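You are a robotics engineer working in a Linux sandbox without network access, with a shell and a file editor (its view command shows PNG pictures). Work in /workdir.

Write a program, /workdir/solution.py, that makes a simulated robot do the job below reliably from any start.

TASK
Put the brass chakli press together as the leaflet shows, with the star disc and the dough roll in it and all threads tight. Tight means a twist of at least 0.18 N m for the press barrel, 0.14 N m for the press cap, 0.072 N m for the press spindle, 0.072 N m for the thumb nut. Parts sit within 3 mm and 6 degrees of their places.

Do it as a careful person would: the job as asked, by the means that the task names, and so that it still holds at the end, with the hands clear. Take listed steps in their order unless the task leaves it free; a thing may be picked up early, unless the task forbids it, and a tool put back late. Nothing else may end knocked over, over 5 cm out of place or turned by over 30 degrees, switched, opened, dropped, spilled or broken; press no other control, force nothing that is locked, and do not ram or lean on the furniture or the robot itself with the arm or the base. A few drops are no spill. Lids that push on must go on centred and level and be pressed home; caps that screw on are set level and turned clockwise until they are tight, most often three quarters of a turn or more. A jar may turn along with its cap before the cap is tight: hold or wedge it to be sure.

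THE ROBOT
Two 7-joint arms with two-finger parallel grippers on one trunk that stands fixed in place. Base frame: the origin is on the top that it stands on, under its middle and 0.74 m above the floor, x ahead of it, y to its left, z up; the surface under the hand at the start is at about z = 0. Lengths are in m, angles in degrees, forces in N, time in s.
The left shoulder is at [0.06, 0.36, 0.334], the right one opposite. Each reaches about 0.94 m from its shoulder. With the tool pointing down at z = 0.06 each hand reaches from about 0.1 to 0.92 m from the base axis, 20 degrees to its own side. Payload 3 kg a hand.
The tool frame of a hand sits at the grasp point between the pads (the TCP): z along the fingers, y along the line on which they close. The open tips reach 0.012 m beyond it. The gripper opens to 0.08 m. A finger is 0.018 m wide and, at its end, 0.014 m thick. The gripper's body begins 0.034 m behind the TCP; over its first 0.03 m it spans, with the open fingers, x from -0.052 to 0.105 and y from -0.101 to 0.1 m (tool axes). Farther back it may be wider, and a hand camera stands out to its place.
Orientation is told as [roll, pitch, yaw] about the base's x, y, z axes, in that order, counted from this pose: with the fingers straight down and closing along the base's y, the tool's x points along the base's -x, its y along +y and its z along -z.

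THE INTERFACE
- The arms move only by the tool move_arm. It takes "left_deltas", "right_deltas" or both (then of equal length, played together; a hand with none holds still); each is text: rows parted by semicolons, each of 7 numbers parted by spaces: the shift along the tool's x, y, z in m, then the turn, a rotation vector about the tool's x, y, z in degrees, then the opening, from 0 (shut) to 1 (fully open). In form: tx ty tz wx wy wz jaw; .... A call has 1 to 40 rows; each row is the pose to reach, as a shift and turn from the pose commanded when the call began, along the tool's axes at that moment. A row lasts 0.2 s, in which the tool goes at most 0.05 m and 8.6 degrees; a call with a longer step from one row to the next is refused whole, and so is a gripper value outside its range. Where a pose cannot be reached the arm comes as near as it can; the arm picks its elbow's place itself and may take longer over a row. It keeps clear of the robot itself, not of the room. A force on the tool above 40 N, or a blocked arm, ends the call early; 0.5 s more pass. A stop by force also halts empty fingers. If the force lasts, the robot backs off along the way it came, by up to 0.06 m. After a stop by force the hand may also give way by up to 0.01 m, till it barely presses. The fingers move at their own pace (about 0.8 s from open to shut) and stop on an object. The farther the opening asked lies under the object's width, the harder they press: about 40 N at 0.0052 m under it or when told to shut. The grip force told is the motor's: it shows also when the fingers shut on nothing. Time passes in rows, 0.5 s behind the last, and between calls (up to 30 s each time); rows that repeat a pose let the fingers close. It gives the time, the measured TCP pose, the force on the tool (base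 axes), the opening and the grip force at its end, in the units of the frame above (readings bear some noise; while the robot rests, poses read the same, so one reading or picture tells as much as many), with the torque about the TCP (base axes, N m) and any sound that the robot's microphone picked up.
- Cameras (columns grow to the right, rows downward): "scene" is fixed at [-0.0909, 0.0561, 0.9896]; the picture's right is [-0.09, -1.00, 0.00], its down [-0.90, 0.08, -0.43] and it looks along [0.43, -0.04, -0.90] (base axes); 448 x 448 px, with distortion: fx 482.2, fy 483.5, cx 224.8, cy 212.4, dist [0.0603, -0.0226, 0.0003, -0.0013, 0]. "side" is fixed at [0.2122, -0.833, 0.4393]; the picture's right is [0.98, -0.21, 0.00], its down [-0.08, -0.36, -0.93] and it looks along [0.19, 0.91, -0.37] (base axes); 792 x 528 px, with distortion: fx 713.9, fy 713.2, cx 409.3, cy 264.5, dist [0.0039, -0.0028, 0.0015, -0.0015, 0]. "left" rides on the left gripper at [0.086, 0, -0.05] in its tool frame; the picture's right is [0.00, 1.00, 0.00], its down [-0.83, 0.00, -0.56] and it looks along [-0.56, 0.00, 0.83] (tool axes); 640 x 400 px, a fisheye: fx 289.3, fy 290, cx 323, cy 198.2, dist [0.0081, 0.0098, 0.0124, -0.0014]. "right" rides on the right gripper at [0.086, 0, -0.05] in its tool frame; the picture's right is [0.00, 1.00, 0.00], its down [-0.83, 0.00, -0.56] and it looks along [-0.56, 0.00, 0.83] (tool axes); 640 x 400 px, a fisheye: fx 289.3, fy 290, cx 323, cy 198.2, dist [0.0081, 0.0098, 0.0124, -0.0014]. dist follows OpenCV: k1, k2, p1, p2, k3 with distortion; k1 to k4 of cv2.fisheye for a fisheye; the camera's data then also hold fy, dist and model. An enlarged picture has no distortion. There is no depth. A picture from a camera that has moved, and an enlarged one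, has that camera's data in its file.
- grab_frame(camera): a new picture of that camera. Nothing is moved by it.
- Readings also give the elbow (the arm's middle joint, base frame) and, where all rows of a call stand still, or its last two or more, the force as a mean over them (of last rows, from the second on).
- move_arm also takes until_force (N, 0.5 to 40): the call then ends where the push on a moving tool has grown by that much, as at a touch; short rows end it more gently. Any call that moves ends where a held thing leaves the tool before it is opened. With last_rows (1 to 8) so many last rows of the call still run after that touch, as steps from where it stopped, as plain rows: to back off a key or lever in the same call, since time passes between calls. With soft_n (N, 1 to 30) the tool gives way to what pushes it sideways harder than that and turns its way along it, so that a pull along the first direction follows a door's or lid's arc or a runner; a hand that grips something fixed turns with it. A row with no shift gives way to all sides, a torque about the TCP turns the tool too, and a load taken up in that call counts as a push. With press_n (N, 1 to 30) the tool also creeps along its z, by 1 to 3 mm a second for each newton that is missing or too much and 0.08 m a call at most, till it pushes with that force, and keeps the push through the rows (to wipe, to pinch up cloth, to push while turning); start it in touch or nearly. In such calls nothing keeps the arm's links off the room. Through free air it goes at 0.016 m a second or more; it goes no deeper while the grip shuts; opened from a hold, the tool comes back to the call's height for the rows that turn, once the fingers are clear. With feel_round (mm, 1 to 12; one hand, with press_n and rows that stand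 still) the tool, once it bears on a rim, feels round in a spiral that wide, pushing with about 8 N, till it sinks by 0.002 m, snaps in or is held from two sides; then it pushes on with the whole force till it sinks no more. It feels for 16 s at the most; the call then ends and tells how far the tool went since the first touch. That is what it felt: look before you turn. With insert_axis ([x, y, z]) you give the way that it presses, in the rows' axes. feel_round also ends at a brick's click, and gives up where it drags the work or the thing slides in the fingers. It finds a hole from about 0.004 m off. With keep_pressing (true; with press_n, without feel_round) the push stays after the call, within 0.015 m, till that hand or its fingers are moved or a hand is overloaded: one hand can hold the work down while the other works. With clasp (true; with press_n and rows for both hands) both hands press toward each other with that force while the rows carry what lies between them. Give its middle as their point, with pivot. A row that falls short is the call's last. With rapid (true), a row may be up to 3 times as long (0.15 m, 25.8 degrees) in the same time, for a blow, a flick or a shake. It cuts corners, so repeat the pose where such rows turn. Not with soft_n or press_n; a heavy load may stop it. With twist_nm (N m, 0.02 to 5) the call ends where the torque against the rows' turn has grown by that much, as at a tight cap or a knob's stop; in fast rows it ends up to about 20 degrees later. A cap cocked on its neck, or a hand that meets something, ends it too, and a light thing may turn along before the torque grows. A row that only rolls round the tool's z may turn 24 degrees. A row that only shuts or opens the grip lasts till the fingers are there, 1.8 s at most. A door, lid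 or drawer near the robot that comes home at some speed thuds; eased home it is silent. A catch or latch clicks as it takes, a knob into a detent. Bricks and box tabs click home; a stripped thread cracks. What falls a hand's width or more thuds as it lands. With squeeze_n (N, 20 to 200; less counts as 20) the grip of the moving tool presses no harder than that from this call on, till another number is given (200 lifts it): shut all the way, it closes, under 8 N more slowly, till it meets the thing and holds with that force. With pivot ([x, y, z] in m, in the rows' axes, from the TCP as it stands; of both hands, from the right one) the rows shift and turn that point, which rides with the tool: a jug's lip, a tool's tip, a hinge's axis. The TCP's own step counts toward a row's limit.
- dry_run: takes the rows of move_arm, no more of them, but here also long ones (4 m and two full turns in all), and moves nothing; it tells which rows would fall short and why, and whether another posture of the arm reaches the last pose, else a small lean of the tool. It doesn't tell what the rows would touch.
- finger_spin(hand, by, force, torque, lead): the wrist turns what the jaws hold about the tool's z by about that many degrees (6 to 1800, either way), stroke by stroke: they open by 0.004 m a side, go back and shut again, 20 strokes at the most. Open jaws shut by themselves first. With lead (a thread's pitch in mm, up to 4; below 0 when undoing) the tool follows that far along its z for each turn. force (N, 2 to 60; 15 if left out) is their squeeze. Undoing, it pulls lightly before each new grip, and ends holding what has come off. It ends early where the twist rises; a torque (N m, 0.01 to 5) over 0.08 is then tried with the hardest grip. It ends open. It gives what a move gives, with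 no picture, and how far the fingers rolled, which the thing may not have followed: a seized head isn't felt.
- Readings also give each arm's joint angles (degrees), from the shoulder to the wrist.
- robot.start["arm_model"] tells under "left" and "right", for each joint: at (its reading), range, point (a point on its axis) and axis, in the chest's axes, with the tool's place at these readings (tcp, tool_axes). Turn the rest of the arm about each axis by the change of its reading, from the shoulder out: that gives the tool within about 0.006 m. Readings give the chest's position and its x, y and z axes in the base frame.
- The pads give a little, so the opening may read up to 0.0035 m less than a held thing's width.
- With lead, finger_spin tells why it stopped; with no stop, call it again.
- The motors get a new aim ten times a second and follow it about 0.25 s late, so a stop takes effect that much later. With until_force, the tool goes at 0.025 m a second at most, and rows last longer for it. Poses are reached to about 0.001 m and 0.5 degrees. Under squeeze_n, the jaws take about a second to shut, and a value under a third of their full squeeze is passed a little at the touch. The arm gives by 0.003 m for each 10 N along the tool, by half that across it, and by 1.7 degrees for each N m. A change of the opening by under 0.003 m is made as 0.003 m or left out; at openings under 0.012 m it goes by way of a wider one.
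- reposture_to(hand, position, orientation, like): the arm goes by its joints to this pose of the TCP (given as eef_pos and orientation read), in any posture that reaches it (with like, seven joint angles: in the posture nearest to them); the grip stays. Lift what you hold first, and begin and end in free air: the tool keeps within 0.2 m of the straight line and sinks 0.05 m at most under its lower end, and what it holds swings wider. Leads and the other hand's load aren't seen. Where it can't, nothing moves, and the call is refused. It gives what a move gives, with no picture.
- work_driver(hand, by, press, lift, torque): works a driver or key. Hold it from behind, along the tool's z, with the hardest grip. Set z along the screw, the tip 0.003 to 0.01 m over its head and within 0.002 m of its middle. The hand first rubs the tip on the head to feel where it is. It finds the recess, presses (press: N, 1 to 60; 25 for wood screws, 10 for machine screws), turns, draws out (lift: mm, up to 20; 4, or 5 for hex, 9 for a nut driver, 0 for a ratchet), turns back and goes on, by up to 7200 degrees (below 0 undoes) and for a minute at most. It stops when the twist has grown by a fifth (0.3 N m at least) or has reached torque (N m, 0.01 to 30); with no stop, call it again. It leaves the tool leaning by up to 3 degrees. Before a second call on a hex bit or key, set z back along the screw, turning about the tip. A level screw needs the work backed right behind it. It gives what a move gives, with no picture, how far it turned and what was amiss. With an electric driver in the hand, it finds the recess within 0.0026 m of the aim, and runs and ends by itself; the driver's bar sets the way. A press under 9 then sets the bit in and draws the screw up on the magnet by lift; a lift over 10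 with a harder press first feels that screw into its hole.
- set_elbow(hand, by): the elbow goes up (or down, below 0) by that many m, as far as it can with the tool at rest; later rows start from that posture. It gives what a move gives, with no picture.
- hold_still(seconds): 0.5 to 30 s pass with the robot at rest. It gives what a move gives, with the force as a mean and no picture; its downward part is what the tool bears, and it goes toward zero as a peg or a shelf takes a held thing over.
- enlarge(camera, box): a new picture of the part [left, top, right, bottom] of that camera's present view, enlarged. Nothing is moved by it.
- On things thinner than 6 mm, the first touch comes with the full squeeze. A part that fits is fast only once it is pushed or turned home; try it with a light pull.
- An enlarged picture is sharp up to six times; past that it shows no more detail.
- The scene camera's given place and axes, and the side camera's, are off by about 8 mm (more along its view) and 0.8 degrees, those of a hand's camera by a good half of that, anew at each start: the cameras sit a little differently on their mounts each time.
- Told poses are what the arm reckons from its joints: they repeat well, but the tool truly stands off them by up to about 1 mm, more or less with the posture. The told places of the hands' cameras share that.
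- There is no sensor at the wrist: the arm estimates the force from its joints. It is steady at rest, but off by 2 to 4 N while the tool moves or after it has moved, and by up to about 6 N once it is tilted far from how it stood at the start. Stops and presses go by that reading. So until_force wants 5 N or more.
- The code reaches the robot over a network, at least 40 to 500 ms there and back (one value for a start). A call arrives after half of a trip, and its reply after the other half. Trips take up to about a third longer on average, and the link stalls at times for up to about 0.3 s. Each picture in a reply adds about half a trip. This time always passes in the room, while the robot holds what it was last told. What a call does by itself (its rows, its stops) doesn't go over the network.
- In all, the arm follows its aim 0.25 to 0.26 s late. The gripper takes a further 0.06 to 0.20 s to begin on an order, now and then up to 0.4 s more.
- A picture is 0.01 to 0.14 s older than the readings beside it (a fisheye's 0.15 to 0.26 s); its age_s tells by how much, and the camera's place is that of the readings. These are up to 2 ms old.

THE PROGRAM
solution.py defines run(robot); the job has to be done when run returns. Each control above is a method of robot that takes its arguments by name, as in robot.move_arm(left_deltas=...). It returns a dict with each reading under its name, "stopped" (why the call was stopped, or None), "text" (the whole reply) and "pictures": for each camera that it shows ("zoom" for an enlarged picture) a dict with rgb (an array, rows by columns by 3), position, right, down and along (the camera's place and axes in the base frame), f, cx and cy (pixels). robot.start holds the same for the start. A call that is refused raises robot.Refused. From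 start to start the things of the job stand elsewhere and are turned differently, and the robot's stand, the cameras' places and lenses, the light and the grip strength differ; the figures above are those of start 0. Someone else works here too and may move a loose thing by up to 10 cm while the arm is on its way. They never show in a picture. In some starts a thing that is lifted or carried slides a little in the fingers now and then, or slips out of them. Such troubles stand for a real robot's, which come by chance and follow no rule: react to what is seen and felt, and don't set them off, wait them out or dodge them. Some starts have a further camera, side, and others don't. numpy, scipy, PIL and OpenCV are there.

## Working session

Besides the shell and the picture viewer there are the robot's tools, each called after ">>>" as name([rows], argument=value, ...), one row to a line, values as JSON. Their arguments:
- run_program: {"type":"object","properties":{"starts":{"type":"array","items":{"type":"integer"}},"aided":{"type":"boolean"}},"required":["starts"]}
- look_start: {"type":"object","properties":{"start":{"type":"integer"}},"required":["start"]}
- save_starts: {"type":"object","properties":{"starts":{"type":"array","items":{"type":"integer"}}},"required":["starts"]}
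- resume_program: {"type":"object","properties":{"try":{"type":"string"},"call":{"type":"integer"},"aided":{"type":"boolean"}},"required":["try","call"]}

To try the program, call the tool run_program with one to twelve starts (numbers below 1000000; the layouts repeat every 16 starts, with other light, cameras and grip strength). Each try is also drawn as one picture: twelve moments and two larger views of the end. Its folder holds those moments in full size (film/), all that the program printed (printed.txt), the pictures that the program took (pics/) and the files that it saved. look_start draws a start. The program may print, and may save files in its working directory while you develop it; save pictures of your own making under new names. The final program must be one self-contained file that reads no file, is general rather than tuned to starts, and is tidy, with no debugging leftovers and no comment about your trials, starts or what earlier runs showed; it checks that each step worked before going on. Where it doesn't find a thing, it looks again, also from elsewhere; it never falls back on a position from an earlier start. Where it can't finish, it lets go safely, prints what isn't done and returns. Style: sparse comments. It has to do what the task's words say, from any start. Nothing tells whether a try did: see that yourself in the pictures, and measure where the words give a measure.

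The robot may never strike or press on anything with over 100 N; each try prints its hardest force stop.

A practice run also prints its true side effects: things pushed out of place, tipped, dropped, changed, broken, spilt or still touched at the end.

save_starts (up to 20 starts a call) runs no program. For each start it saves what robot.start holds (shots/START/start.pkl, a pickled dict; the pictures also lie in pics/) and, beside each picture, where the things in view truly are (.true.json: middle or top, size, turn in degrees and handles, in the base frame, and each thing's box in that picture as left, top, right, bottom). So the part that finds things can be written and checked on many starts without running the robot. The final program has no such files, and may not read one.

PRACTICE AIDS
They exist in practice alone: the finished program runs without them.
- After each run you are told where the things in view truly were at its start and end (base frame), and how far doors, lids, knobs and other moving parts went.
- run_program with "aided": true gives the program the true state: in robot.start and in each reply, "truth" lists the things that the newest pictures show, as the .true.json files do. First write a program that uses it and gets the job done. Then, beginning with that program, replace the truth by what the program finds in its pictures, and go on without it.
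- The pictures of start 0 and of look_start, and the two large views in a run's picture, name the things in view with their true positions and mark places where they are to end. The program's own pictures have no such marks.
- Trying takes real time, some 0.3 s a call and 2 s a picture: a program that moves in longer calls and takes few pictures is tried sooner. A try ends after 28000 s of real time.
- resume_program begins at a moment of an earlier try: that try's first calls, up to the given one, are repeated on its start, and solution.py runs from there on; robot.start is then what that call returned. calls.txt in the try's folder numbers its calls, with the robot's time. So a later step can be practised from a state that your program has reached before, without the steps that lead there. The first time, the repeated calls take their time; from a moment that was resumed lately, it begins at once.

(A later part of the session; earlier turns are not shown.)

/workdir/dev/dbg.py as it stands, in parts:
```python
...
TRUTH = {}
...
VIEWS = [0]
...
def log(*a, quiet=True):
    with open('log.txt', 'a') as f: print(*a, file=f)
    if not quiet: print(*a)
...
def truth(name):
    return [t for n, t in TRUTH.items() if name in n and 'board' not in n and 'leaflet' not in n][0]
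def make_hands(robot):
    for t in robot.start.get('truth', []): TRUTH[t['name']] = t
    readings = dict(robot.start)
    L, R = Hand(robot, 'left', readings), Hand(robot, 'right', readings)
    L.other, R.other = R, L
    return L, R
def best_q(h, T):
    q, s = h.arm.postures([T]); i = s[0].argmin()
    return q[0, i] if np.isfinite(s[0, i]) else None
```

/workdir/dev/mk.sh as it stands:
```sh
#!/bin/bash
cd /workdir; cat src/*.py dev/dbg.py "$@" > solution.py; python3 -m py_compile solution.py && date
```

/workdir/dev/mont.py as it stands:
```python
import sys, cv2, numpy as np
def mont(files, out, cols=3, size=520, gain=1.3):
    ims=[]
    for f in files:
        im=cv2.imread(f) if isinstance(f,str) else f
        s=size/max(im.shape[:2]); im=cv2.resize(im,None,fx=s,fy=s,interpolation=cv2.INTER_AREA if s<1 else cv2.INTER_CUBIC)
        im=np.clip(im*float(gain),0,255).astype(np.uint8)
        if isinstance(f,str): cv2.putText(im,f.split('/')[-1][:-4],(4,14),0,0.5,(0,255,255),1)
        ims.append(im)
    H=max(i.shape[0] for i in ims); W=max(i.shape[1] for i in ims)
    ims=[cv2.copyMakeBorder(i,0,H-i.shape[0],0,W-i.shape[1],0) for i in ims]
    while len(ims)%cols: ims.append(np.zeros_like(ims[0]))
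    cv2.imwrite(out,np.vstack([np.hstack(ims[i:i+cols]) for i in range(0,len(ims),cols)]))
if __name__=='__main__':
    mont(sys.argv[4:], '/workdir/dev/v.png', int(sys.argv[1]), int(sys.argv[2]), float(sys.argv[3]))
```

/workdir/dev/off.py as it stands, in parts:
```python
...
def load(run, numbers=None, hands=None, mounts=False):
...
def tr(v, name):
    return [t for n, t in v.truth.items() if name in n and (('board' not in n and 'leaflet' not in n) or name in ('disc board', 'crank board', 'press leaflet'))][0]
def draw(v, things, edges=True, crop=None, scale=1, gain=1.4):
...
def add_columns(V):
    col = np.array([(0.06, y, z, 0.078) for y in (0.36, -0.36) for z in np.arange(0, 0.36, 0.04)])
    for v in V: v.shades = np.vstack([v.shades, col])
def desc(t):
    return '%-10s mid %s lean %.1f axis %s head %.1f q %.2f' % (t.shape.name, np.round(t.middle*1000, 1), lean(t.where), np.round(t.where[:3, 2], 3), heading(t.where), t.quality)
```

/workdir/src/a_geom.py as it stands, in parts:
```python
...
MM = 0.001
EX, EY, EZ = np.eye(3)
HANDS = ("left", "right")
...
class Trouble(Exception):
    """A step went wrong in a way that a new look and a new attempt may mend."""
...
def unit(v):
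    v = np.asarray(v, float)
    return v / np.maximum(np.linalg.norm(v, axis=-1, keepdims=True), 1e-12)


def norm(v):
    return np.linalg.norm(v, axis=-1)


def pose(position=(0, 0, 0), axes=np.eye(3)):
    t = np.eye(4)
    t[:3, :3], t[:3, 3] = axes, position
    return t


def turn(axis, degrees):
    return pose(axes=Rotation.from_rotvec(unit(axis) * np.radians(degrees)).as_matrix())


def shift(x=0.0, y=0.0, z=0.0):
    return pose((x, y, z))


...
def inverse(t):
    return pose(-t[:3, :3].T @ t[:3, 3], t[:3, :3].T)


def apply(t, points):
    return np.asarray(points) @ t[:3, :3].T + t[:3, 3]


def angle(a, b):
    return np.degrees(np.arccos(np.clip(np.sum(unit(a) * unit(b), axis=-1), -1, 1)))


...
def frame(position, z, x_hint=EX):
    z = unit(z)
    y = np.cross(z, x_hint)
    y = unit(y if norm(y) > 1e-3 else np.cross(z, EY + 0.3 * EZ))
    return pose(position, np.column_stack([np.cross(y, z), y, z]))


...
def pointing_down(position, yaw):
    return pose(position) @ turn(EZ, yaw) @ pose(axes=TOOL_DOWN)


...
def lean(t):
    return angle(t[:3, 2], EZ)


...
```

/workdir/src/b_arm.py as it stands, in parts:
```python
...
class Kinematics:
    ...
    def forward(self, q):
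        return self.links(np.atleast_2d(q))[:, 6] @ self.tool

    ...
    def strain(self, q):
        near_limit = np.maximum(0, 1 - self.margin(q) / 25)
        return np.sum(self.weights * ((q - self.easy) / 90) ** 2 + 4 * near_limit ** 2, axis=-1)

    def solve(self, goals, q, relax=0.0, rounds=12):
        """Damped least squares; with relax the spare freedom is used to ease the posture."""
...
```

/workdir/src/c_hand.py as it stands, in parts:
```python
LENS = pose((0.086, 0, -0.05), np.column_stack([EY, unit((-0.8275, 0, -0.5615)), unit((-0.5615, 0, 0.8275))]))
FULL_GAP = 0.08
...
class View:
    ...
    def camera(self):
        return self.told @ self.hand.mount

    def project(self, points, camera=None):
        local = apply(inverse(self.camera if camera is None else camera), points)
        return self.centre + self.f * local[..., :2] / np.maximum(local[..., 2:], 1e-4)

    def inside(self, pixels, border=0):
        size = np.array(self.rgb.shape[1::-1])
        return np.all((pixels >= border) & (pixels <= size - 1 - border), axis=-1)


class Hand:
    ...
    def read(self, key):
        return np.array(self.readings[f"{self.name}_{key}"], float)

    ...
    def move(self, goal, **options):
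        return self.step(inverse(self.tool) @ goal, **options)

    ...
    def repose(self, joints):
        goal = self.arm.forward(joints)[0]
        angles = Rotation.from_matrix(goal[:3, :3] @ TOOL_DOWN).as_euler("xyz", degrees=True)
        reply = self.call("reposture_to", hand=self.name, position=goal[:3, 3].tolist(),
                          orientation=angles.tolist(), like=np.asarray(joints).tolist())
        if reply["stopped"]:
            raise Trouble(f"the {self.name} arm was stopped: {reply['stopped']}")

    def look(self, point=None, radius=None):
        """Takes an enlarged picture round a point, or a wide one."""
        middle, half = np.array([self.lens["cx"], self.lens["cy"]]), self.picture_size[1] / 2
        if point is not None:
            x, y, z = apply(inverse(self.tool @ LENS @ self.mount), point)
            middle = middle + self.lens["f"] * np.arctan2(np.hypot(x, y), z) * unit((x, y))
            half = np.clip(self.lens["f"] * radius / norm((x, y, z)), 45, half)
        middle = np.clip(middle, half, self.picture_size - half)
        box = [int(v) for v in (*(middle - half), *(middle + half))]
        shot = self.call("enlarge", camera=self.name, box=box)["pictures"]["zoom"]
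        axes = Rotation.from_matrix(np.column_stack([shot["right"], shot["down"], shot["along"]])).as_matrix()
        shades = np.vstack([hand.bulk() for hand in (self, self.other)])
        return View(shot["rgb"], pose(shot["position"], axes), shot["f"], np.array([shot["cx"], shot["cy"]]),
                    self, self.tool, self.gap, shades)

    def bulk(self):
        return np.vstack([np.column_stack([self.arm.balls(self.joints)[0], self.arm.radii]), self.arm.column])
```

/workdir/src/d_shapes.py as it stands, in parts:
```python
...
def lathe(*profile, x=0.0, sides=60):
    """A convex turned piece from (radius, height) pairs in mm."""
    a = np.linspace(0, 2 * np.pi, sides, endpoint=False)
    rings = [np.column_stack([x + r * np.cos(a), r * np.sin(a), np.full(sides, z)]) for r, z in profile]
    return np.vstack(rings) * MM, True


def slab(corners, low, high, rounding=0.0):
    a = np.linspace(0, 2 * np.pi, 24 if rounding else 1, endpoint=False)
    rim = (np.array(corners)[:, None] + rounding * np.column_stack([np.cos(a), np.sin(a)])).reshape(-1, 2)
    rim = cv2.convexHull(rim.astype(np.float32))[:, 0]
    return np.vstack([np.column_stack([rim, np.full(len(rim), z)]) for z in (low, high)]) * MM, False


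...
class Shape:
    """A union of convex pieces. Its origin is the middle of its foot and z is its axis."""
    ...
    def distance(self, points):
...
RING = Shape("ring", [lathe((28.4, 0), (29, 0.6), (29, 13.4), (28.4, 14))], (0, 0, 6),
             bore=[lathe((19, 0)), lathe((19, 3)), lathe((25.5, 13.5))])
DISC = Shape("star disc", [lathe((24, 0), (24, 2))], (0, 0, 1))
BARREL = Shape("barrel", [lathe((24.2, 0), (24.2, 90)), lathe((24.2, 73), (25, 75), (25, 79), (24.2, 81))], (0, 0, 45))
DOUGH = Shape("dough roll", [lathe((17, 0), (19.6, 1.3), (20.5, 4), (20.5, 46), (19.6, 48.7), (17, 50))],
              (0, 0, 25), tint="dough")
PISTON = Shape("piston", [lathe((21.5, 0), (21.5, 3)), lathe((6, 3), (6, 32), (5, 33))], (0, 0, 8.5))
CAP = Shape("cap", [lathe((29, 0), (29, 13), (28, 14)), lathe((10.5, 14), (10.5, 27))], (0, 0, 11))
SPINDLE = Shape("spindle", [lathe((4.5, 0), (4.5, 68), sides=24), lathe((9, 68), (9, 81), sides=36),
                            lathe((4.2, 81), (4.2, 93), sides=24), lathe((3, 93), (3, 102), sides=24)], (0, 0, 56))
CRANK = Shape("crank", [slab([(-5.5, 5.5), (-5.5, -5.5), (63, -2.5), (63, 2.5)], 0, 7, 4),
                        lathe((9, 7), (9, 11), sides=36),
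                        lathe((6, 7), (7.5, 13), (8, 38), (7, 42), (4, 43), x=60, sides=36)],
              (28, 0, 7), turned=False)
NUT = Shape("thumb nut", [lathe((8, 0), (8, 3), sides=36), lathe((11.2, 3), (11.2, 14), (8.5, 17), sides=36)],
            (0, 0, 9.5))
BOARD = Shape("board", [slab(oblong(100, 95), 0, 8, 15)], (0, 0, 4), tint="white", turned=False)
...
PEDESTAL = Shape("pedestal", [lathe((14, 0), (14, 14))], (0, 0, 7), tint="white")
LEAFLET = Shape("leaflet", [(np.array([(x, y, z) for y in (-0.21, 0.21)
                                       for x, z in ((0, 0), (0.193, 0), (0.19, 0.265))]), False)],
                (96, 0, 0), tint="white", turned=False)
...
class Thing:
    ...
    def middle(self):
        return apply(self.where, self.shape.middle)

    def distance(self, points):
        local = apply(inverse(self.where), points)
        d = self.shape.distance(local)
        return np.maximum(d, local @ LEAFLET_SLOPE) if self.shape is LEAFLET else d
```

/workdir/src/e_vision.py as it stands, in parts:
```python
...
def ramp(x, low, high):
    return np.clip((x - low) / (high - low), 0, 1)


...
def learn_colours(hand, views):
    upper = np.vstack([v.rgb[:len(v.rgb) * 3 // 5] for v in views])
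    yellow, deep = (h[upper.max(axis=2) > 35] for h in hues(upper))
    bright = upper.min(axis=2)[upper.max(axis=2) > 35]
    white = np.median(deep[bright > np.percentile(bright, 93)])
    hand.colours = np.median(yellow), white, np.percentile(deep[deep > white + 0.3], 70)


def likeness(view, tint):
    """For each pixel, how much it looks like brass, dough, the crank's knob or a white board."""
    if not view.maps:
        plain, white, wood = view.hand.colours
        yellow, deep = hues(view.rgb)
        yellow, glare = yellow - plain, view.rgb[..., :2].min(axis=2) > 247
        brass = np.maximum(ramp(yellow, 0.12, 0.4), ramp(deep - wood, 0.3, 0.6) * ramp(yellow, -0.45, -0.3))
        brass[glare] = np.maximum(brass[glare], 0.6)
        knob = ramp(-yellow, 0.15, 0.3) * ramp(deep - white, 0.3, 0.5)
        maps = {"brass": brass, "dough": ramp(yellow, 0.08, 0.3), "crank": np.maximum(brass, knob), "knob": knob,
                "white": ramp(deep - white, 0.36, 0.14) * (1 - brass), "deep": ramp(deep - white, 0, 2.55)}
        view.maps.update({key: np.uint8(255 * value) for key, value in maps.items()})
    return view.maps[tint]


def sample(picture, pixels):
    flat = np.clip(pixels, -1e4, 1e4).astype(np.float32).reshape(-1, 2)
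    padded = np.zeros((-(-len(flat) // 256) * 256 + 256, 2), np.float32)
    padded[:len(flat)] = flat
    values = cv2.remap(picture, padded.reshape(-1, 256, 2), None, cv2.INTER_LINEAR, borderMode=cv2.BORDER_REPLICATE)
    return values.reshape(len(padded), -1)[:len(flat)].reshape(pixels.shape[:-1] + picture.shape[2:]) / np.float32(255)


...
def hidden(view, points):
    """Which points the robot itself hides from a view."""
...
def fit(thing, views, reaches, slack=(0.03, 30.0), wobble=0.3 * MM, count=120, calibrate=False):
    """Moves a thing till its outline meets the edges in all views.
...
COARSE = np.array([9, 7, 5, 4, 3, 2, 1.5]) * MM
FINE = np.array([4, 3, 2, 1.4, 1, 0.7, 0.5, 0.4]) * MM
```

View /workdir/dev/v.png

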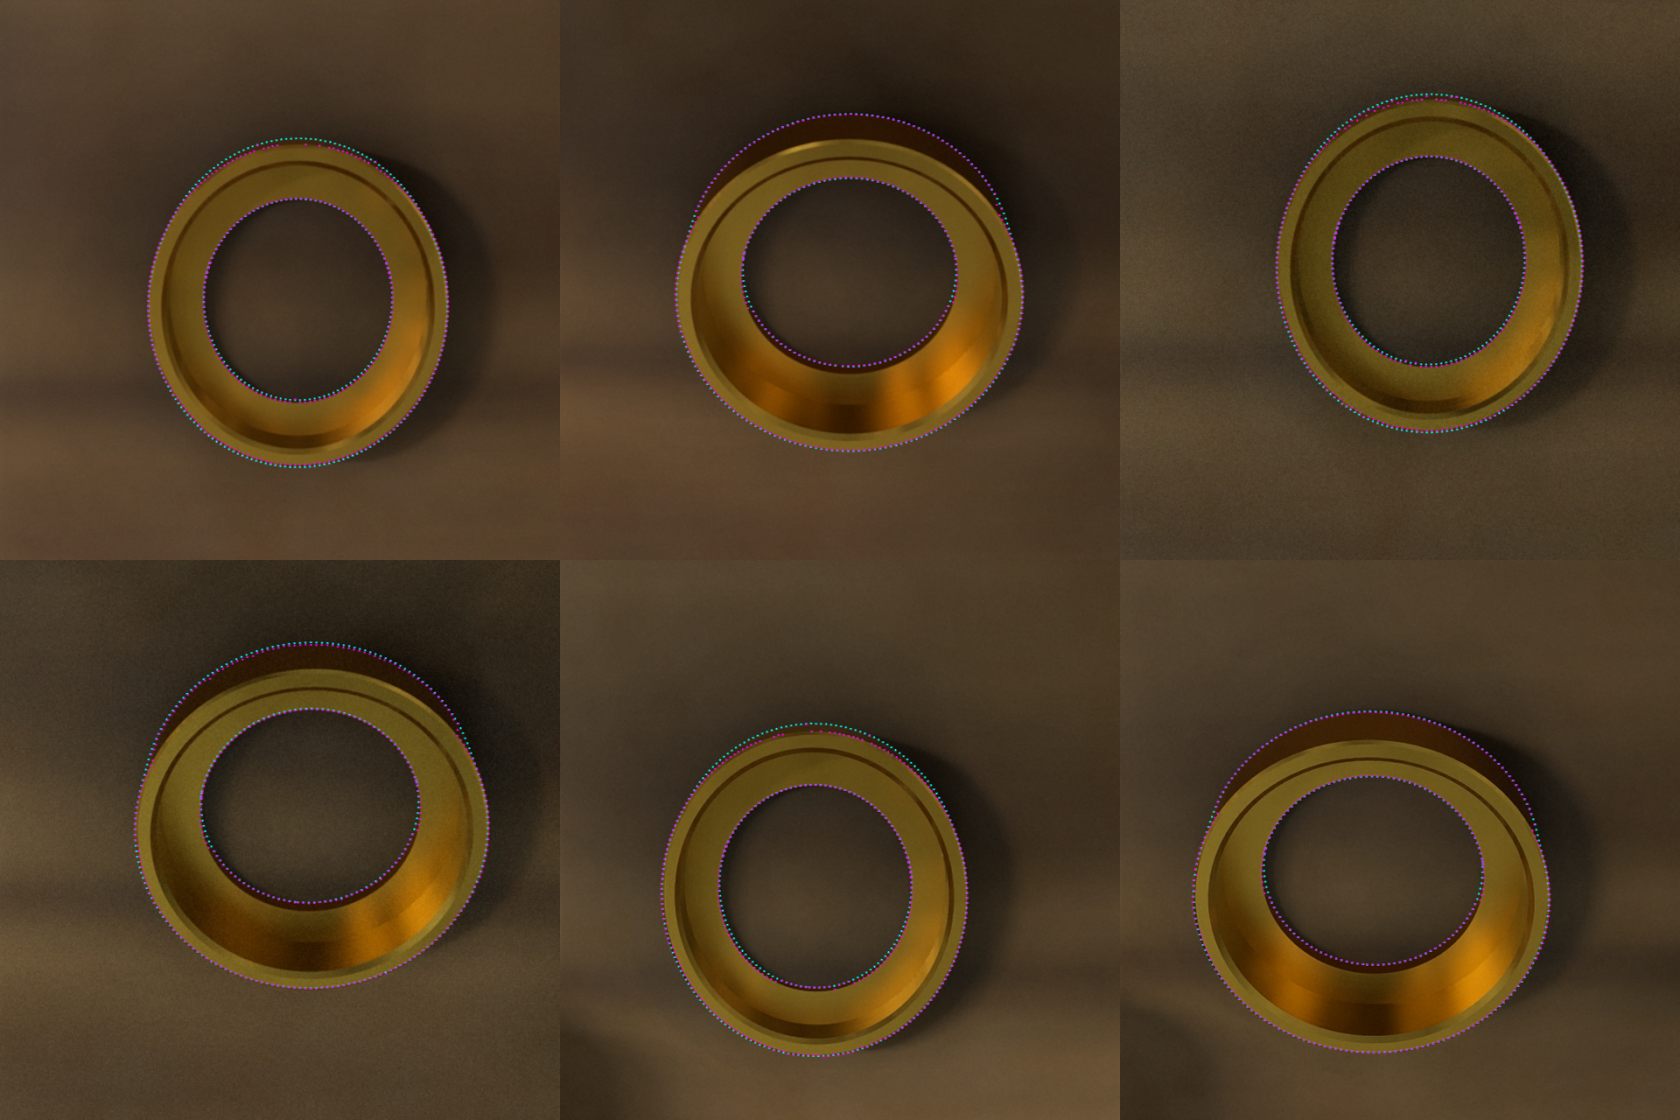

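```bash
cd /workdir; python3 - <<'EOF'
p='/workdir/src/e_vision.py'; s=open(p).read()
s=s.replace("""        maps = {"brass": brass,""","""        glow = view.rgb[..., 1] - view.rgb[..., 2].astype(np.float32)
        maps = {"lit": ramp(glow, 0, np.median(glow[brass > 0.9]) + 1 if brass.max() > 0.9 else 80),
                "brass": brass,""")
s=s.replace("""        glow = view.rgb[..., 1] - view.rgb[..., 2].astype(np.float32)
""","""        glow = view.rgb[..., 1] - view.rgb[..., 2].astype(np.float32)
""")
open(p,'w').write(s)
p='/workdir/src/d_shapes.py'; s=open(p).read()
s=s.replace("""DISC = Shape""","""RING_FACE = Shape("ring", [lathe((29, 13.4), (28.4, 14))], (0, 0, 6), bore=[lathe((19, 3))], tint="lit")
DISC = Shape""",1)
open(p,'w').write(s)
EOF
cat > src/f_find.py <<'EOF'


# ---------------------------------------------------------------- finding things in wide views

class Plan:
    """The table top seen from above, as a grid on which the views vote."""

    def __init__(self, views, low, high, cell):
        self.views, self.low, self.cell = views, np.array(low), cell
        axes = [np.arange(a, b, cell) for a, b in zip(low, high)]
        self.grid = np.stack(np.meshgrid(*axes, indexing="ij"), axis=-1)
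        self.layers = {}

    def layer(self, tint, z, blind=None):
        """How well the views agree that the tint fills each cell at this height."""
        if (tint, z) not in self.layers:
            points = np.column_stack([self.grid.reshape(-1, 2), np.full(self.grid[..., 0].size, z)])
            total, count = np.zeros(len(points)), np.zeros(len(points))
            for view in self.views:
                pixels = view.project(points)
                seen = view.inside(pixels, 1)
                seen[seen] = ~hidden(view, points[seen])
                if tint == "bare":
                    value = np.maximum(*(sample(likeness(view, t), pixels[seen]) for t in ("white", "brass")))
                else:
                    value = sample(likeness(view, tint), pixels[seen])
                total[seen] += value
                count[seen] += 1
            agreed = (total / np.maximum(count, 1)) ** 3 * (count >= 2)
            if blind is not None:
                agreed *= blind.distance(points) > 0.004
            self.layers[tint, z] = agreed.reshape(self.grid.shape[:2]).astype(np.float32)
        return self.layers[tint, z]

    def match(self, shape, where, heights, tint, band, blind=None):
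        """For each cell, how well a shape set there is filled inside and free around."""
        n = int(np.ceil((norm(apply(where, shape.points)[:, :2]).max() + band) / self.cell))
        patch = np.stack(np.meshgrid(*[np.arange(-n, n + 1) * self.cell] * 2, indexing="ij"), axis=-1)
        score, inner, outer = [], 0, 0
        for z in heights:
            local = apply(inverse(where), np.dstack([patch, np.full(patch.shape[:2], z)]))
            filled = shape.distance(local) < 0.3 * self.cell
            if shape.bore:
                filled &= norm(local[..., :2]) > 0.019
            around = cv2.distanceTransform(np.uint8(~filled), cv2.DIST_L2, 3) * self.cell
            free = (around > 1.1 * self.cell) & (around < band + self.cell)
            score.append((self.layer(tint, z, blind), filled, free))
            inner, outer = inner + filled.sum(), outer + free.sum()
        return sum(cv2.filter2D(layer, -1, np.float32(filled / max(inner, 1) - 0.8 * free / max(outer, 1)),
                                borderType=cv2.BORDER_CONSTANT) for layer, filled, free in score)

    def peaks(self, scores, poses, count, apart):
        best, which = np.max(scores, axis=0), np.argmax(scores, axis=0)
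        found = []
        for _ in range(count):
            cell = np.unravel_index(best.argmax(), best.shape)
            if best[cell] < 0.12:
                break
            found.append((best[cell], shift(*self.grid[cell]) @ poses[which[cell]]))
            best[norm(self.grid - self.grid[cell]) < apart] = -1
        return found


FLAT = ((0.03, 0.03, 0.0005), (0.05, 0.05, 10))


def find_furniture(views):
    """The leaflet on its easel and the two boards."""
    plan = Plan(views, (0.05, -0.55), (0.75, 0.6), 6 * MM)
    poses = [turn(EZ, yaw) for yaw in range(-30, 31, 3)]
    found = plan.peaks([plan.match(LEAFLET, p, [0.002], "bare", 0.02) for p in poses], poses, 2, 0.05)
    leaflets = [fit(Thing(LEAFLET, where), views, 2 * COARSE, FLAT, 1 * MM) for _, where in found]
    if not leaflets:
        raise Trouble("the leaflet is not in sight")
    leaflet = max(leaflets, key=lambda t: t.quality)
    plan.layers.clear()
    poses = [turn(EZ, yaw) for yaw in range(-90, 90, 5)]
    scores = [plan.match(BOARD, p, [0.006], "bare", 0.015, leaflet) for p in poses]
    boards = [max((fit(Thing(BOARD, where @ turn(EZ, yaw)), views, 1.5 * COARSE, FLAT, 1 * MM) for yaw in (0, 90)),
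                  key=lambda t: t.quality) for _, where in plan.peaks(scores, poses, 2, 0.2)]
    return leaflet, boards


def ground(boards, points):
    """The height of whatever flat top lies under the points."""
    points = np.array(points, float)
    points[..., 2] = BOARD.height / 2
    return BOARD.height * np.any([np.zeros(points.shape[:-1], bool)] + [b.distance(points) < 0 for b in boards], axis=0)


def filling(thing, views, tint):
    """The mean likeness of a tint inside a thing's silhouette."""
    inner = np.vstack([p[::7] * 0.75 + 0.25 * p.mean(axis=0) for p in thing.shape.pieces])
    if thing.shape.bore:
        inner[:, :2] = unit(inner[:, :2]) * 0.025
    points = apply(thing.where, inner)
    values = []
    for view in views:
        pixels = view.project(points)
        values += list(sample(likeness(view, tint), pixels[view.inside(pixels) & ~hidden(view, points)]))
    return np.mean(values) if values else 0.0


def judge(thing, views):
    """Weighs a fit's edges by how well its colour suits the part."""
    if thing.shape is CRANK:
        knob = Thing(KNOB, thing.where)
        suits = filling(thing, views, "crank") * (0.6 + 0.4 * ramp(filling(knob, views, "knob"), 0.1, 0.4))
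    else:
        pale = ramp(filling(thing, views, "dough") * 1.5 - filling(thing, views, "deep") * 2.55, 0.0, 0.25)
        suits = filling(thing, views, thing.shape.tint) * (0.7 + 0.3 * (pale if thing.shape is DOUGH else 1 - pale))
    return replace(thing, quality=thing.quality * suits)


def candidates(plan, shape, leaflet, boards, count=3):
    """Fits of a part at the likeliest places, for each way in which it can rest."""
    found = []
    tint = "crank" if shape is CRANK else shape.tint
    rests = shape.rests()
    lifts = [0.004] * len(rests)
    if shape is DISC:
        rests, lifts = [rests[0]] * 2, [0.004, BOARD.height + PEDESTAL.height]
    if shape is SPINDLE:
        lifts[0] = BOARD.height
    for rest, lift in zip(rests, lifts):
        on_axis = shape.turned and abs(rest[2, 2]) > 0.99
        poses = [shift(z=lift) @ turn(EZ, yaw) @ rest for yaw in ([0] if on_axis else range(0, 360, 15))]
        top = apply(poses[0], shape.points)[:, 2].max()
        heights = [z for z in (0.005, 0.011, 0.017, 0.023, 0.032, 0.044, 0.06, 0.08, 0.1) if lift < z < top]
        if shape is SPINDLE and on_axis:
            heights = [z for z in heights if z > 0.05]
        scores = [plan.match(shape, p, heights, tint, 0.006, leaflet) for p in poses]
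        peaks = plan.peaks(scores, poses, count + 2 * (shape is DISC) + on_axis, 0.025)
        for score, where in peaks:
            if score > 0.5 * peaks[0][0]:
                found.append(refit(Thing(shape, where), plan.views, boards))
    return found


def refit(thing, views, boards):
    near = sorted(views, key=lambda v: norm(v.camera[:3, 3] - thing.middle))
    near = [v for v in near if v.inside(v.project(thing.middle), 5) and not hidden(v, thing.middle[None])[0]][:4]
    thing = judge(fit(thing, near, COARSE, (0.01, 15), 0.7 * MM, 60), near)
    points = apply(thing.where, thing.shape.points)
    air = np.min(points[:, 2] - ground(boards, points))
    afloat = abs(air) > 0.005 and not (thing.shape is DISC and abs(air - PEDESTAL.height) < 0.004)
    return replace(thing, quality=thing.quality * (0.5 if afloat else 1) * (len(near) > 1))


def overlap(a, b):
    """How deep two things stand in each other."""
    if norm(a.middle - b.middle) > a.shape.reach + b.shape.reach:
        return 0.0
    return -min(x.distance(np.vstack([apply(y.where, y.shape.points[::5]), y.middle])).min() for x, y in ((a, b), (b, a)))


def choose(found, wanted, known=()):
    """The best fits that do not stand in each other, as many of each shape as wanted."""
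    chosen = []
    for thing in sorted(found, key=lambda t: -t.quality * t.shape.reach ** 0.15):
        room = wanted.count(thing.shape) > sum(t.shape is thing.shape for t in chosen)
        if room and thing.quality > 0.25 and all(overlap(thing, t) < 0.004 for t in [*chosen, *known]):
            chosen.append(thing)
    return chosen
EOF
cat >> src/d_shapes.py <<'EOF'
EOF
python3 - <<'EOF'
p='/workdir/src/d_shapes.py'; s=open(p).read()
s=s.replace('''CRANK = Shape("crank", [slab([(-5.5, 5.5), (-5.5, -5.5), (63, -2.5), (63, 2.5)], 0, 7, 4),
                        lathe((9, 7), (9, 11), sides=36),
                        lathe((6, 7), (7.5, 13), (8, 38), (7, 42), (4, 43), x=60, sides=36)],
              (28, 0, 7), turned=False)''','''KNOB_PIECE = lathe((6, 7), (7.5, 13), (8, 38), (7, 42), (4, 43), x=60, sides=36)
KNOB = Shape("knob", [KNOB_PIECE], (60, 0, 25))
CRANK = Shape("crank", [slab([(-5.5, 5.5), (-5.5, -5.5), (63, -2.5), (63, 2.5)], 0, 7, 4),
                        lathe((9, 7), (9, 11), sides=36), KNOB_PIECE], (28, 0, 7), turned=False)''')
open(p,'w').write(s)
EOF
cat > dev/t5.py <<'EOF'
exec(open('/workdir/dev/off.py').read())
ims=[]
NAMES={RING:'ring',DISC:'disc',BARREL:'barrel',DOUGH:'dough',PISTON:'piston',CAP:'cap',SPINDLE:'spindle',CRANK:'crank',NUT:'nut'}
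for r in sys.argv[1:]:
    V,H=load(r); add_columns(V); t0=time.time()
    for k,h in enumerate(HANDS):
        learn_colours(H[h],V[9*k:9*k+3]); C=V[9*k+3:9*k+9]
        t=Thing(RING,pose(np.array(tr(V[0],'ring')['centre'])*(1,1,0)))
        t=fit(t,C,np.r_[12*MM,COARSE],slack=((0.02,0.02,0.0003),0.05),wobble=0.15*MM,calibrate=True)
        t=fit(Thing(RING_FACE,t.where),C,FINE[2:],slack=((0.02,0.02,0.0003),0.05),wobble=0.15*MM,calibrate=True)
        print(desc(t),'per view', [np.round((fit(t,[v],FINE[3:],slack=(0.02,0.05),wobble=1e-6).middle-t.middle)*1000,1).tolist() for v in C])
    S=V[:3]+V[9:12]
    leaf,boards=find_furniture(S)
    for b in [leaf]+boards: print(desc(b))
    print([ (tr(V[0],n)['centre'],tr(V[0],n)['yaw']) for n in ('press leaflet','crank board','disc board')], time.time()-t0)
    plan=Plan(S,(0.07,-0.5),(0.56,0.56),2.5*MM)
    found=[c for s in NAMES for c in candidates(plan,s,leaf,boards)]
    ch=choose(found,list(NAMES)+[DISC,DISC])
    for t in ch:
        T=min([x for n,x in V[0].truth.items() if NAMES[t.shape] in n and 'board' not in n],key=lambda x:norm(x['centre']-t.middle))
        c=apply(t.where,(t.shape.points.max(0)+t.shape.points.min(0))/2)
        others=sorted([f.quality for f in found if f.shape is t.shape and norm(f.middle-t.middle)>0.02],reverse=True)[:1]
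        rivals=sorted([(round(float(f.quality),2),f.shape.name,round(float(lean(f.where)))) for f in found if f is not t and norm(f.middle-t.middle)<0.025],reverse=True)[:2]
        print('  %-10s q %.2f err %s lean %.0f/%d  elsewhere %s rivals %s'%(t.shape.name,t.quality,np.round((c-T['centre'])*1000),lean(t.where),T['tilt'],np.round(others,2),rivals))
    print(len(ch),len(found),time.time()-t0)
    ims+=[draw(v,ch+[leaf]+boards,False,scale=2)[:900,100:1180] for v in (S[1],S[5])]
mont(ims,'dev/v.png',2,800,1.0)
EOF
python3 dev/t5.py 005_start0 005_start1 005_start5 005_start8
```

```text
ring       mid [236.7  30.    6. ] lean 0.0 axis [0. 0. 1.] head -0.0 q 0.89 per view [[-0.1, -0.0, -0.2], [-0.2, -0.5, -1.6], [-0.1, 0.0, 0.3], [0.0, 0.1, 0.0], [0.0, -0.2, -0.1], [0.3, 0.1, 0.3]]
ring       mid [235.4  31.4   6. ] lean 0.0 axis [ 0. -0.  1.] head 0.0 q 0.95 per view [[-0.1, -0.1, -0.3], [0.2, -0.0, 0.3], [-0.0, 0.1, -0.3], [-0.0, -0.0, -0.2], [0.1, 0.0, 0.2], [-0.0, -0.1, 0.0]]
leaflet    mid [523.1  33.3   0.1] lean 0.0 axis [0. 0. 1.] head 1.3 q 0.65
board      mid [255.2 246.    4.2] lean 0.0 axis [-0.  0.  1.] head -89.7 q 0.87
board      mid [ 252.5 -167.1    4. ] lean 0.0 axis [-0.  0.  1.] head 74.2 q 0.62
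[([0.521, 0.031, 0.133], -89.0), ([0.251, -0.168, 0.022], -106.0), ([0.255, 0.245, 0.011], -90.0)] 1.3874192237854004
  dough roll q 0.93 err [ 0.  0. -1.] lean 3/0  elsewhere [0.44] rivals [(0.93, 'dough roll', 177), (0.4, 'piston', 21)]
  ring       q 0.86 err [1. 1. 1.] lean 2/0  elsewhere [0.26] rivals [(0.54, 'cap', 2), (0.36, 'ring', 170)]
  barrel     q 0.65 err [1. 2. 1.] lean 91/90  elsewhere [0.29] rivals [(0.44, 'dough roll', 89), (0.25, 'cap', 162)]
  piston     q 0.70 err [ 1. -0.  1.] lean 1/0  elsewhere [0.4] rivals [(0.42, 'star disc', 9), (0.32, 'thumb nut', 95)]
  star disc  q 0.70 err [2. 1. 1.] lean 1/0  elsewhere [0.69] rivals [(0.7, 'star disc', 1), (0.22, 'dough roll', 180)]
  star disc  q 0.70 err [2. 0. 2.] lean 1/0  elsewhere [0.69] rivals [(0.7, 'star disc', 1), (0.22, 'dough roll', 180)]
  star disc  q 0.69 err [1. 1. 1.] lean 1/0  elsewhere [0.7] rivals [(0.15, 'piston', 171), (0.05, 'piston', 175)]
  cap        q 0.45 err [-0.  2. -2.] lean 10/11  elsewhere [0.54] rivals [(0.26, 'ring', 171), (0.26, 'ring', 9)]
  thumb nut  q 0.41 err [-121.  139.   -2.] lean 174/0  elsewhere [0.32] rivals [(0.39, 'thumb nut', 4), (0.38, 'thumb nut', 102)]
9 86 15.951709985733032
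ring       mid [283.7 129.1   6. ] lean 0.0 axis [0. 0. 1.] head -0.0 q 0.79 per view [[-0.1, -0.1, 0.0], [-0.2, -0.2, -1.3], [-0.1, -0.0, 0.2], [0.2, -0.1, -0.2], [0.2, -0.0, -0.0], [0.1, 0.1, 0.3]]
ring       mid [284.7 128.9   6. ] lean 0.0 axis [ 0. -0.  1.] head 0.0 q 0.91 per view [[-0.3, 0.0, -0.6], [0.1, -0.2, 0.3], [-0.0, 0.1, -0.3], [0.2, 0.1, -0.2], [-0.0, -0.2, 0.1], [0.1, 0.1, 0.1]]
leaflet    mid [552.4  62.6   0.1] lean 0.0 axis [ 0. -0.  1.] head 1.8 q 0.58
board      mid [304.  344.3   3.7] lean 0.0 axis [-0.  0.  1.] head -90.1 q 0.91
board      mid [304.  -86.2   3.6] lean 0.0 axis [-0.  0.  1.] head -90.3 q 0.66
[([0.552, 0.065, 0.133], -88.0), ([0.305, -0.085, 0.022], -90.0), ([0.305, 0.345, 0.011], -90.0)] 1.3434250354766846
  dough roll q 0.90 err [ 0. -0. -2.] lean 177/0  elsewhere [0.38] rivals [(0.9, 'dough roll', 3), (0.23, 'dough roll', 108)]
  barrel     q 0.64 err [-1. -2.  0.] lean 83/84  elsewhere [0.21] rivals [(0.24, 'barrel', 85), (0.23, 'cap', 169)]
  star disc  q 0.70 err [-0. -1.  0.] lean 2/0  elsewhere [0.68] rivals [(0.16, 'piston', 172), (0.07, 'crank', 92)]
  star disc  q 0.68 err [-0. -1. -0.] lean 2/0  elsewhere [0.7] rivals [(0.68, 'star disc', 2), (0.15, 'piston', 11)]
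  star disc  q 0.68 err [-0. -1. -0.] lean 2/0  elsewhere [0.7] rivals [(0.68, 'star disc', 2), (0.15, 'piston', 11)]
  piston     q 0.67 err [-0. -1. -1.] lean 1/0  elsewhere [0.22] rivals [(0.26, 'thumb nut', 90), (0.25, 'thumb nut', 9)]
  cap        q 0.62 err [-1. -0. -2.] lean 2/0  elsewhere [0.23] rivals [(0.34, 'ring', 2), (0.33, 'ring', 178)]
  ring       q 0.57 err [-1.  0. -1.] lean 3/0  elsewhere [0.34] rivals [(0.28, 'ring', 175)]
  thumb nut  q 0.38 err [-84. 102.   4.] lean 175/0  elsewhere [0.26] rivals [(0.32, 'thumb nut', 2), (0.16, 'thumb nut', 92)]
  spindle    q 0.27 err [-1.  0. -1.] lean 2/0  elsewhere [0.07] rivals []
10 89 16.731592655181885
ring       mid [286.8  30.    6. ] lean 0.0 axis [-0.  0.  1.] head -0.0 q 0.86 per view [[0.1, -0.0, -0.2], [0.1, -0.0, -0.7], [0.2, -0.2, 0.3], [-0.4, 0.1, 0.4], [-0.1, -0.1, 0.2], [-0.3, 0.0, -0.2]]
ring       mid [285.8  31.1   6. ] lean 0.0 axis [-0.  0.  1.] head -0.0 q 0.86 per view [[-0.1, -0.0, -0.6], [0.1, 0.0, 0.0], [-0.0, 0.0, 0.3], [-0.1, -0.0, 0.2], [-0.0, 0.0, -0.1], [-0.1, 0.0, -0.1]]
leaflet    mid [570.3 -37.1   0. ] lean 0.0 axis [ 0. -0.  1.] head 4.0 q 0.53
board      mid [307.2 245.    3.8] lean 0.0 axis [-0.  0.  1.] head -90.1 q 0.78
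board      mid [ 305.9 -183.5    3.7] lean 0.0 axis [-0.  0.  1.] head -90.5 q 0.67
[([0.568, -0.035, 0.133], -85.0), ([0.305, -0.185, 0.022], -90.0), ([0.305, 0.245, 0.011], -90.0)] 1.5894935131072998
  dough roll q 0.92 err [ 2. -0. -1.] lean 87/94  elsewhere [0.43] rivals [(0.44, 'dough roll', 172), (0.43, 'dough roll', 7)]
  ring       q 0.89 err [2. 1. 1.] lean 1/0  elsewhere [0.29] rivals [(0.37, 'ring', 168)]
  piston     q 0.72 err [2. 0. 0.] lean 23/22  elsewhere [0.2] rivals [(0.38, 'thumb nut', 98), (0.38, 'thumb nut', 6)]
  star disc  q 0.70 err [ 2. -1.  1.] lean 1/0  elsewhere [0.52] rivals [(0.43, 'dough roll', 160), (0.43, 'dough roll', 20)]
  barrel     q 0.55 err [2. 1. 2.] lean 89/90  elsewhere [0.15] rivals [(0.19, 'barrel', 89), (0.18, 'dough roll', 92)]
  star disc  q 0.52 err [ 2. -1.  0.] lean 1/0  elsewhere [0.7] rivals [(0.12, 'piston', 167)]
  star disc  q 0.49 err [ 2. -0.  0.] lean 2/0  elsewhere [0.7] rivals []
  cap        q 0.45 err [3. 2. 0.] lean 2/0  elsewhere [0.29] rivals [(0.29, 'ring', 178), (0.29, 'ring', 2)]
  thumb nut  q 0.42 err [ 0. -0.  4.] lean 21/90  elsewhere [0.38] rivals [(0.42, 'thumb nut', 86), (0.36, 'thumb nut', 158)]
9 87 16.607174396514893
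ring       mid [236.3 -19.9   6. ] lean 0.0 axis [0. 0. 1.] head -0.0 q 0.81 per view [[-0.0, 0.1, -0.3], [-0.0, -0.3, -1.2], [-0.1, -0.0, 0.3], [-0.1, 0.1, 0.4], [-0.0, -0.2, -0.2], [0.0, 0.0, 0.0]]
ring       mid [235.9 -18.9   6. ] lean 0.0 axis [0. 0. 1.] head 0.0 q 0.85 per view [[-0.1, -0.0, -0.8], [0.2, -0.3, 0.9], [0.2, 0.1, -0.2], [-0.1, -0.1, -0.2], [-0.1, 0.1, 0.1], [-0.1, -0.0, 0.2]]
leaflet    mid [521.1  33.6   0. ] lean 0.0 axis [ 0. -0.  1.] head -1.3 q 0.62
board      mid [256.5 194.9   4. ] lean 0.0 axis [-0.  0.  1.] head -89.6 q 0.79
board      mid [ 256.4 -234.     3.9] lean 0.0 axis [-0.  0.  1.] head -90.4 q 0.51Traceback (most recent call last):
  File "/workdir/dev/t5.py", line 15, in <module>
    print([ (tr(V[0],n)['centre'],tr(V[0],n)['yaw']) for n in ('press leaflet','crank board','disc board')], time.time()-t0)
             ~~^^^^^^^^
  File "<string>", line 19, in tr
IndexError: list index out of range
```

```bash
cd /workdir
cat > src/g_motion.py <<'EOF'


# ---------------------------------------------------------------- keeping clear

def hand_balls(gap):
    """The gripper as balls (x, y, z, radius) in the tool's frame; the pads come first."""
    half = gap / 2 / MM
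    pads = [(x, side * (half + y), z, 3) for side in (-1, 1) for x in (-6, 0, 6) for y in (3, 11) for z in (9, 2, -5)]
    rest = [(x, side * (half + y), z, 7) for side in (-1, 1) for x in (-4, 4)
            for y, z in ((13, -13), (15, -21), (10, -29), (20, -29))]
    rest += [(0, y, z, 21) for y in range(-80, 81, 20) for z in (-55, -95)]
    rest += [(x, y, -44, 10) for x in (-11, 11) for y in range(-91, 92, 14)]
    rest += [(x, y, z, 14) for x in (-18, 18) for y in (-36, -12, 12, 36) for z in (-52, -80)]
    rest += [(-43, y, z, 9) for y in (-7, 7) for z in (-52, -78)]
    rest += [(93, 0, -61, 25), (62, 0, -78, 12), (42, 0, -85, 12), (-40, 35, -135, 28), (-40, -35, -135, 28)]
    return np.array(pads + rest) * MM


PAD_BALLS = 36
POST = np.array([(0.02, 0, 0.04, 0.07), (0.035, 0, 0.09, 0.05)] + [(0, 0, z, 0.045) for z in np.arange(0.12, 0.9, 0.04)])


def between(points, radii, balls):
    squares = np.sum(points ** 2, -1)[..., None] + np.sum(balls[:, :3] ** 2, -1) - 2 * points @ balls[:, :3].T
    return (np.sqrt(np.maximum(squares, 0)) - balls[:, 3]).min(axis=-1) - radii


class Room:
    """What is known to stand on the table, and the ways round it."""

    def __init__(self, hands):
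        self.hands = hands
        self.leaflet = None
        self.boards, self.fixtures, self.things = [], [], []
        self.solid = np.vstack([POST] + [hand.arm.column for hand in hands])

    def clearance(self, points, radii, skip=()):
        """The least distance of each set of balls from the table, the robot's trunk and all things."""
        radii = np.broadcast_to(radii, points.shape[:-1])
        room = np.minimum(points[..., 2] - radii, between(points, radii, self.solid))
        for thing in [self.leaflet, *self.boards, *self.fixtures, *self.things]:
            if thing is not None and thing not in skip:
                near = norm(points - thing.middle) - radii < thing.shape.reach + 0.04
                room[near] = np.minimum(room[near], thing.distance(points[near]) - radii[near])
        return room.min(axis=-1)

    def tool_clearance(self, tools, gap, load=None, skip=()):
        balls = hand_balls(gap)
        if load is not None:
            points = apply(load.where, load.shape.points[::9])
            balls = np.vstack([balls, np.column_stack([points, np.zeros(len(points))])])
        tools = np.asarray(tools)
        return np.concatenate([self.clearance(balls[:, :3] @ part[:, :3, :3].transpose(0, 2, 1) + part[:, None, :3, 3],
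                                              balls[:, 3], skip) for part in np.array_split(tools, len(tools) // 200 + 1)])

    def arm_clearance(self, hand, postures):
        """How far an arm stays from the room, the other arm and itself."""
        arm, other = hand.arm, hand.other
        links, tools = arm.balls(postures), arm.forward(postures)
        balls = hand_balls(FULL_GAP)[PAD_BALLS::3]
        palm = balls[:, :3] @ tools[:, :3, :3].transpose(0, 2, 1) + tools[:, None, :3, 3]
        outer = arm.link_of > 3
        room = self.clearance(links[:, outer], arm.radii[outer])
        room = np.minimum(room, between(links, arm.radii, POST).min(axis=1))
        neighbour = np.vstack([other.bulk(), np.column_stack([apply(other.tool, balls[:, :3]), balls[:, 3]])])
        for points, radii in ((links, arm.radii), (palm, balls[:, 3])):
            room = np.minimum(room, between(points, radii, neighbour).min(axis=1) - 0.025)
        inner = slice(0, 11)
        own = norm(palm[:, :, None] - links[:, None, inner]) - balls[:, 3, None] - arm.radii[inner]
        return np.minimum(room, own.min(axis=(1, 2)))

    def postures(self, hand, paths, near=None):
        """For each path of tool poses the easiest clear postures along it, and a cost (inf where there are none)."""
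        paths = np.asarray(paths)
        q, cost = hand.arm.postures(paths[:, 0])
        kinds = cost.shape[1]
        q, cost = q.reshape(-1, 7), cost.ravel()
        if near is not None:
            cost = cost + norm((q - near) * (1, 1, 1, 1, 1, 1, 0.4)) / 150
        along = np.repeat(q[:, None], paths.shape[1], axis=1)
        for k in range(paths.shape[1]):
            live = np.flatnonzero(np.isfinite(cost))
            if len(live) == 0:
                break
            if k:
                along[live, k], reached = hand.arm.solve(paths[live // kinds, k], along[live, k - 1], rounds=8)
                fine = reached & (hand.arm.margin(along[live, k]).min(axis=1) > 2.5)
                cost[live] += np.where(fine, np.maximum(0, hand.arm.strain(along[live, k]) - cost[live]), np.inf)
            room = self.arm_clearance(hand, along[live, k])
            cost[live] += np.where(room > 0.004, 1 - ramp(room, 0.004, 0.03), np.inf)
        best = cost.reshape(-1, kinds).argmin(axis=1) + kinds * np.arange(len(paths))
        return along[best], cost[best]

    def passable(self, hand, a, b, margin):
        count = int(np.abs(b - a).max() / 2.5) + 2
        postures = np.linspace(a, b, count)
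        tools = hand.arm.forward(postures)
        places = tools[:, :3, 3]
        line = unit(places[-1] - places[0])
        astray = norm(np.cross(places - places[0], line)).max()
        if astray > 0.17 or places[:, 2].min() < min(places[0, 2], places[-1, 2]) - 0.04:
            return False
        needed = np.minimum(margin + 0.1 * norm(places - places[0]), margin + 0.1 * norm(places - places[-1]))
        return bool(np.all(self.tool_clearance(tools, hand.opening, hand.load) >= np.minimum(needed, 0.025))
                    and np.all(self.arm_clearance(hand, postures) >= min(margin, 0.002)))

    def route(self, hand, goal):
        """Postures that lead to the goal without a touch, by the shortest of some ways."""
        start = hand.joints
        ends = hand.arm.forward(np.array([start, goal]))
        margin = min(0.008, self.tool_clearance(ends, hand.opening, hand.load).min() - 0.002,
                     self.arm_clearance(hand, np.array([start, goal])).min() - 0.002)
        if self.passable(hand, start, goal, margin):
            return [goal]
        stops = []
        for q, tool in zip((start, goal), ends):
            raised = np.array([shift(z=rise) @ tool for rise in (0.05, 0.12, 0.22)])
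            found, reached = hand.arm.solve(raised, np.tile(q, (3, 1)), 0.5, 20)
            stops.append([q] + list(found[reached]))
        middle = ends[:, :3, 3].mean(axis=0)
        spots = [(x, y, z) for x in (0.3, 0.42) for y in (middle[1], *ends[:, 1, 3]) for z in (0.3, 0.42)]
        found, cost = self.postures(hand, [[pointing_down(spot, 0)] for spot in spots])
        overhead = [np.append(q[0, :6], (start[6] + goal[6]) / 2) for q in found[np.isfinite(cost)]]
        ways = [[start, a, *via, b, goal] for a in stops[0] for b in stops[1] for via in [[]] + [[q] for q in overhead]]
        tested = {}
        for way in sorted(ways, key=lambda w: sum(d + 25 * (d > 0) for d in np.abs(np.diff(w, axis=0)).max(axis=1))):
            legs = [(a, b) for a, b in zip(way, way[1:]) if a is not b]
            for a, b in legs:
                if (id(a), id(b)) not in tested:
                    tested[id(a), id(b)] = self.passable(hand, a, b, margin)
                if not tested[id(a), id(b)]:
                    break
            else:
                return [b for _, b in legs]
        raise Trouble(f"no clear way for the {hand.name} arm")

    def travel(self, hand, goal):
        if np.abs(goal - hand.joints).max() > 0.5:
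            for posture in self.route(hand, goal):
                hand.repose(posture)

    def park(self, hand):
        side = np.sign(hand.arm.shoulder[1])
        if norm(hand.tool[:3, 3] - (0.36, side * 0.52, 0.46)) > 0.01:
            posture = hand.arm.postures([pointing_down((0.36, side * 0.52, 0.46), -side * 20)])
            self.travel(hand, posture[0][0, posture[1][0].argmin()])

    def vantage(self, hand, eyes, target):
        """The easiest clear posture in which the camera looks at the target from one of the given places."""
        tools = np.array([frame(eye, np.subtract(target, eye)) @ turn(EZ, roll) @ turn(EX, -10) @ inverse(LENS)
                          for eye in eyes for roll in range(0, 360, 30)])
        tools = tools[self.tool_clearance(tools, hand.opening, hand.load) > 0.02]
        if len(tools):
            found, cost = self.postures(hand, tools[:, None], hand.joints)
            cost = cost + (angle(tools[:, :3, 2], -EZ) / 45) ** 2
            if np.isfinite(cost.min()):
                return found[cost.argmin(), 0]
        raise Trouble(f"the {hand.name} camera cannot get to look there")
EOF
python3 - <<'EOF'
p='/workdir/src/c_hand.py'; s=open(p).read()
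s=s.replace('''    def look(self, point=None, radius=None):
        """Takes an enlarged picture round a point, or a wide one."""
        middle, half = np.array([self.lens["cx"], self.lens["cy"]]), self.picture_size[1] / 2
        if point is not None:
            x, y, z = apply(inverse(self.tool @ LENS @ self.mount), point)
            middle = middle + self.lens["f"] * np.arctan2(np.hypot(x, y), z) * unit((x, y))
            half = np.clip(self.lens["f"] * radius / norm((x, y, z)), 45, half)
''','''    def look(self, point, radius):
        """Takes an enlarged picture round a point."""
        x, y, z = apply(inverse(self.tool @ LENS @ self.mount), point)
        middle = (self.lens["cx"], self.lens["cy"]) + self.lens["f"] * np.arctan2(np.hypot(x, y), z) * unit((x, y))
        half = np.clip(self.lens["f"] * np.arctan2(radius, norm((x, y, z))), 45, self.picture_size[1] / 2)
''')
open(p,'w').write(s)
EOF
cat > dev/e4.py <<'EOF'
def run(robot):
    L, R = make_hands(robot); room = Room((L, R))
    for h in (L, R):
        T = h.tool; T[2, 3] = 0.38; h.move(T, pace=0.04)
    room.park(L); room.park(R)
    dims = abs(truth('crank')['centre'][0]-0.401) < 0.002 and truth('crank')['tilt'] == 0 or abs(truth('crank')['centre'][0]-0.306) < 0.002
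    for h, sg in ((L, 1), (R, -1)):
        S = []
        for eye in ((0.33, 0.42, 0.44), (0.50, 0.22, 0.44), (0.30, 0.02, 0.44)):
            tg = np.array((0.3, sg*0.22, 0))
            room.travel(h, room.vantage(h, [np.array(eye)*(1, sg, 1)], tg)); S.append(h.look(tg, 0.25))
        learn_colours(h, S)
        ring = np.array(truth('ring')['centre'])
        for z, offs, yaws in ((0.24, (0.0, 0.0), (180, 90, 0)), (0.12, (0, 0), (0, 90, 180))):
            for yaw in yaws:
                q = best_q(h, pointing_down(ring + (*offs, z), -sg*90))
                q[6] += h.arm.roll_sign * sg * (yaw - 90)
                h.repose(q); h.rest(0.5); h.look(ring, 0.045)
        room.park(h)
    if not dims: return
    lf = truth_leaf = [t for n, t in TRUTH.items() if 'press leaflet' in n][0]
    room.leaflet = Thing(LEAFLET, pose(np.array(lf['centre'])*(1, 1, 0)) @ turn(EZ, lf['yaw']+90) @ shift(-0.096))
    for n in ('barrel', 'cap', 'spindle', 'crank', 'nut', 'dough', 'piston', 'star'):
        c = np.array(truth(n)['centre'])
        room.things.append(Thing(Shape(n, [lathe((45, 0), (45, truth(n)['foot_top_z'][1]*1000))], (0, 0, 20)), pose(c*(1, 1, 0))))
    for n, rad in (('barrel', 0.06), ('cap', 0.04), ('spindle', 0.055), ('crank', 0.05), ('nut', 0.02), ('dough', 0.04), ('piston', 0.035), ('star', 0.035), ('ring', 0.04)):
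        c = np.array(truth(n)['centre']); h = R if c[1] < 0.05 else L
        room.park(h.other)
        for az, el in ((0, 65), (120, 30), (180, 45), (240, 30), (90, 20)):
            eyes = [c + d*np.array([np.cos(np.radians(e))*np.cos(np.radians(a)), np.cos(np.radians(e))*np.sin(np.radians(a)), np.sin(np.radians(e))]) for a in (az-20, az, az+20) for e in (el, el+8) for d in (0.2,)]
            try:
                room.travel(h, room.vantage(h, eyes, c)); h.rest(); h.look(c, rad); log('VIEW', n, VIEWS[0])
            except Trouble as e: log('FAIL', n, az, el, e)
EOF
dev/mk.sh dev/e4.py
```

```text
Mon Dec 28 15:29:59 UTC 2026
```

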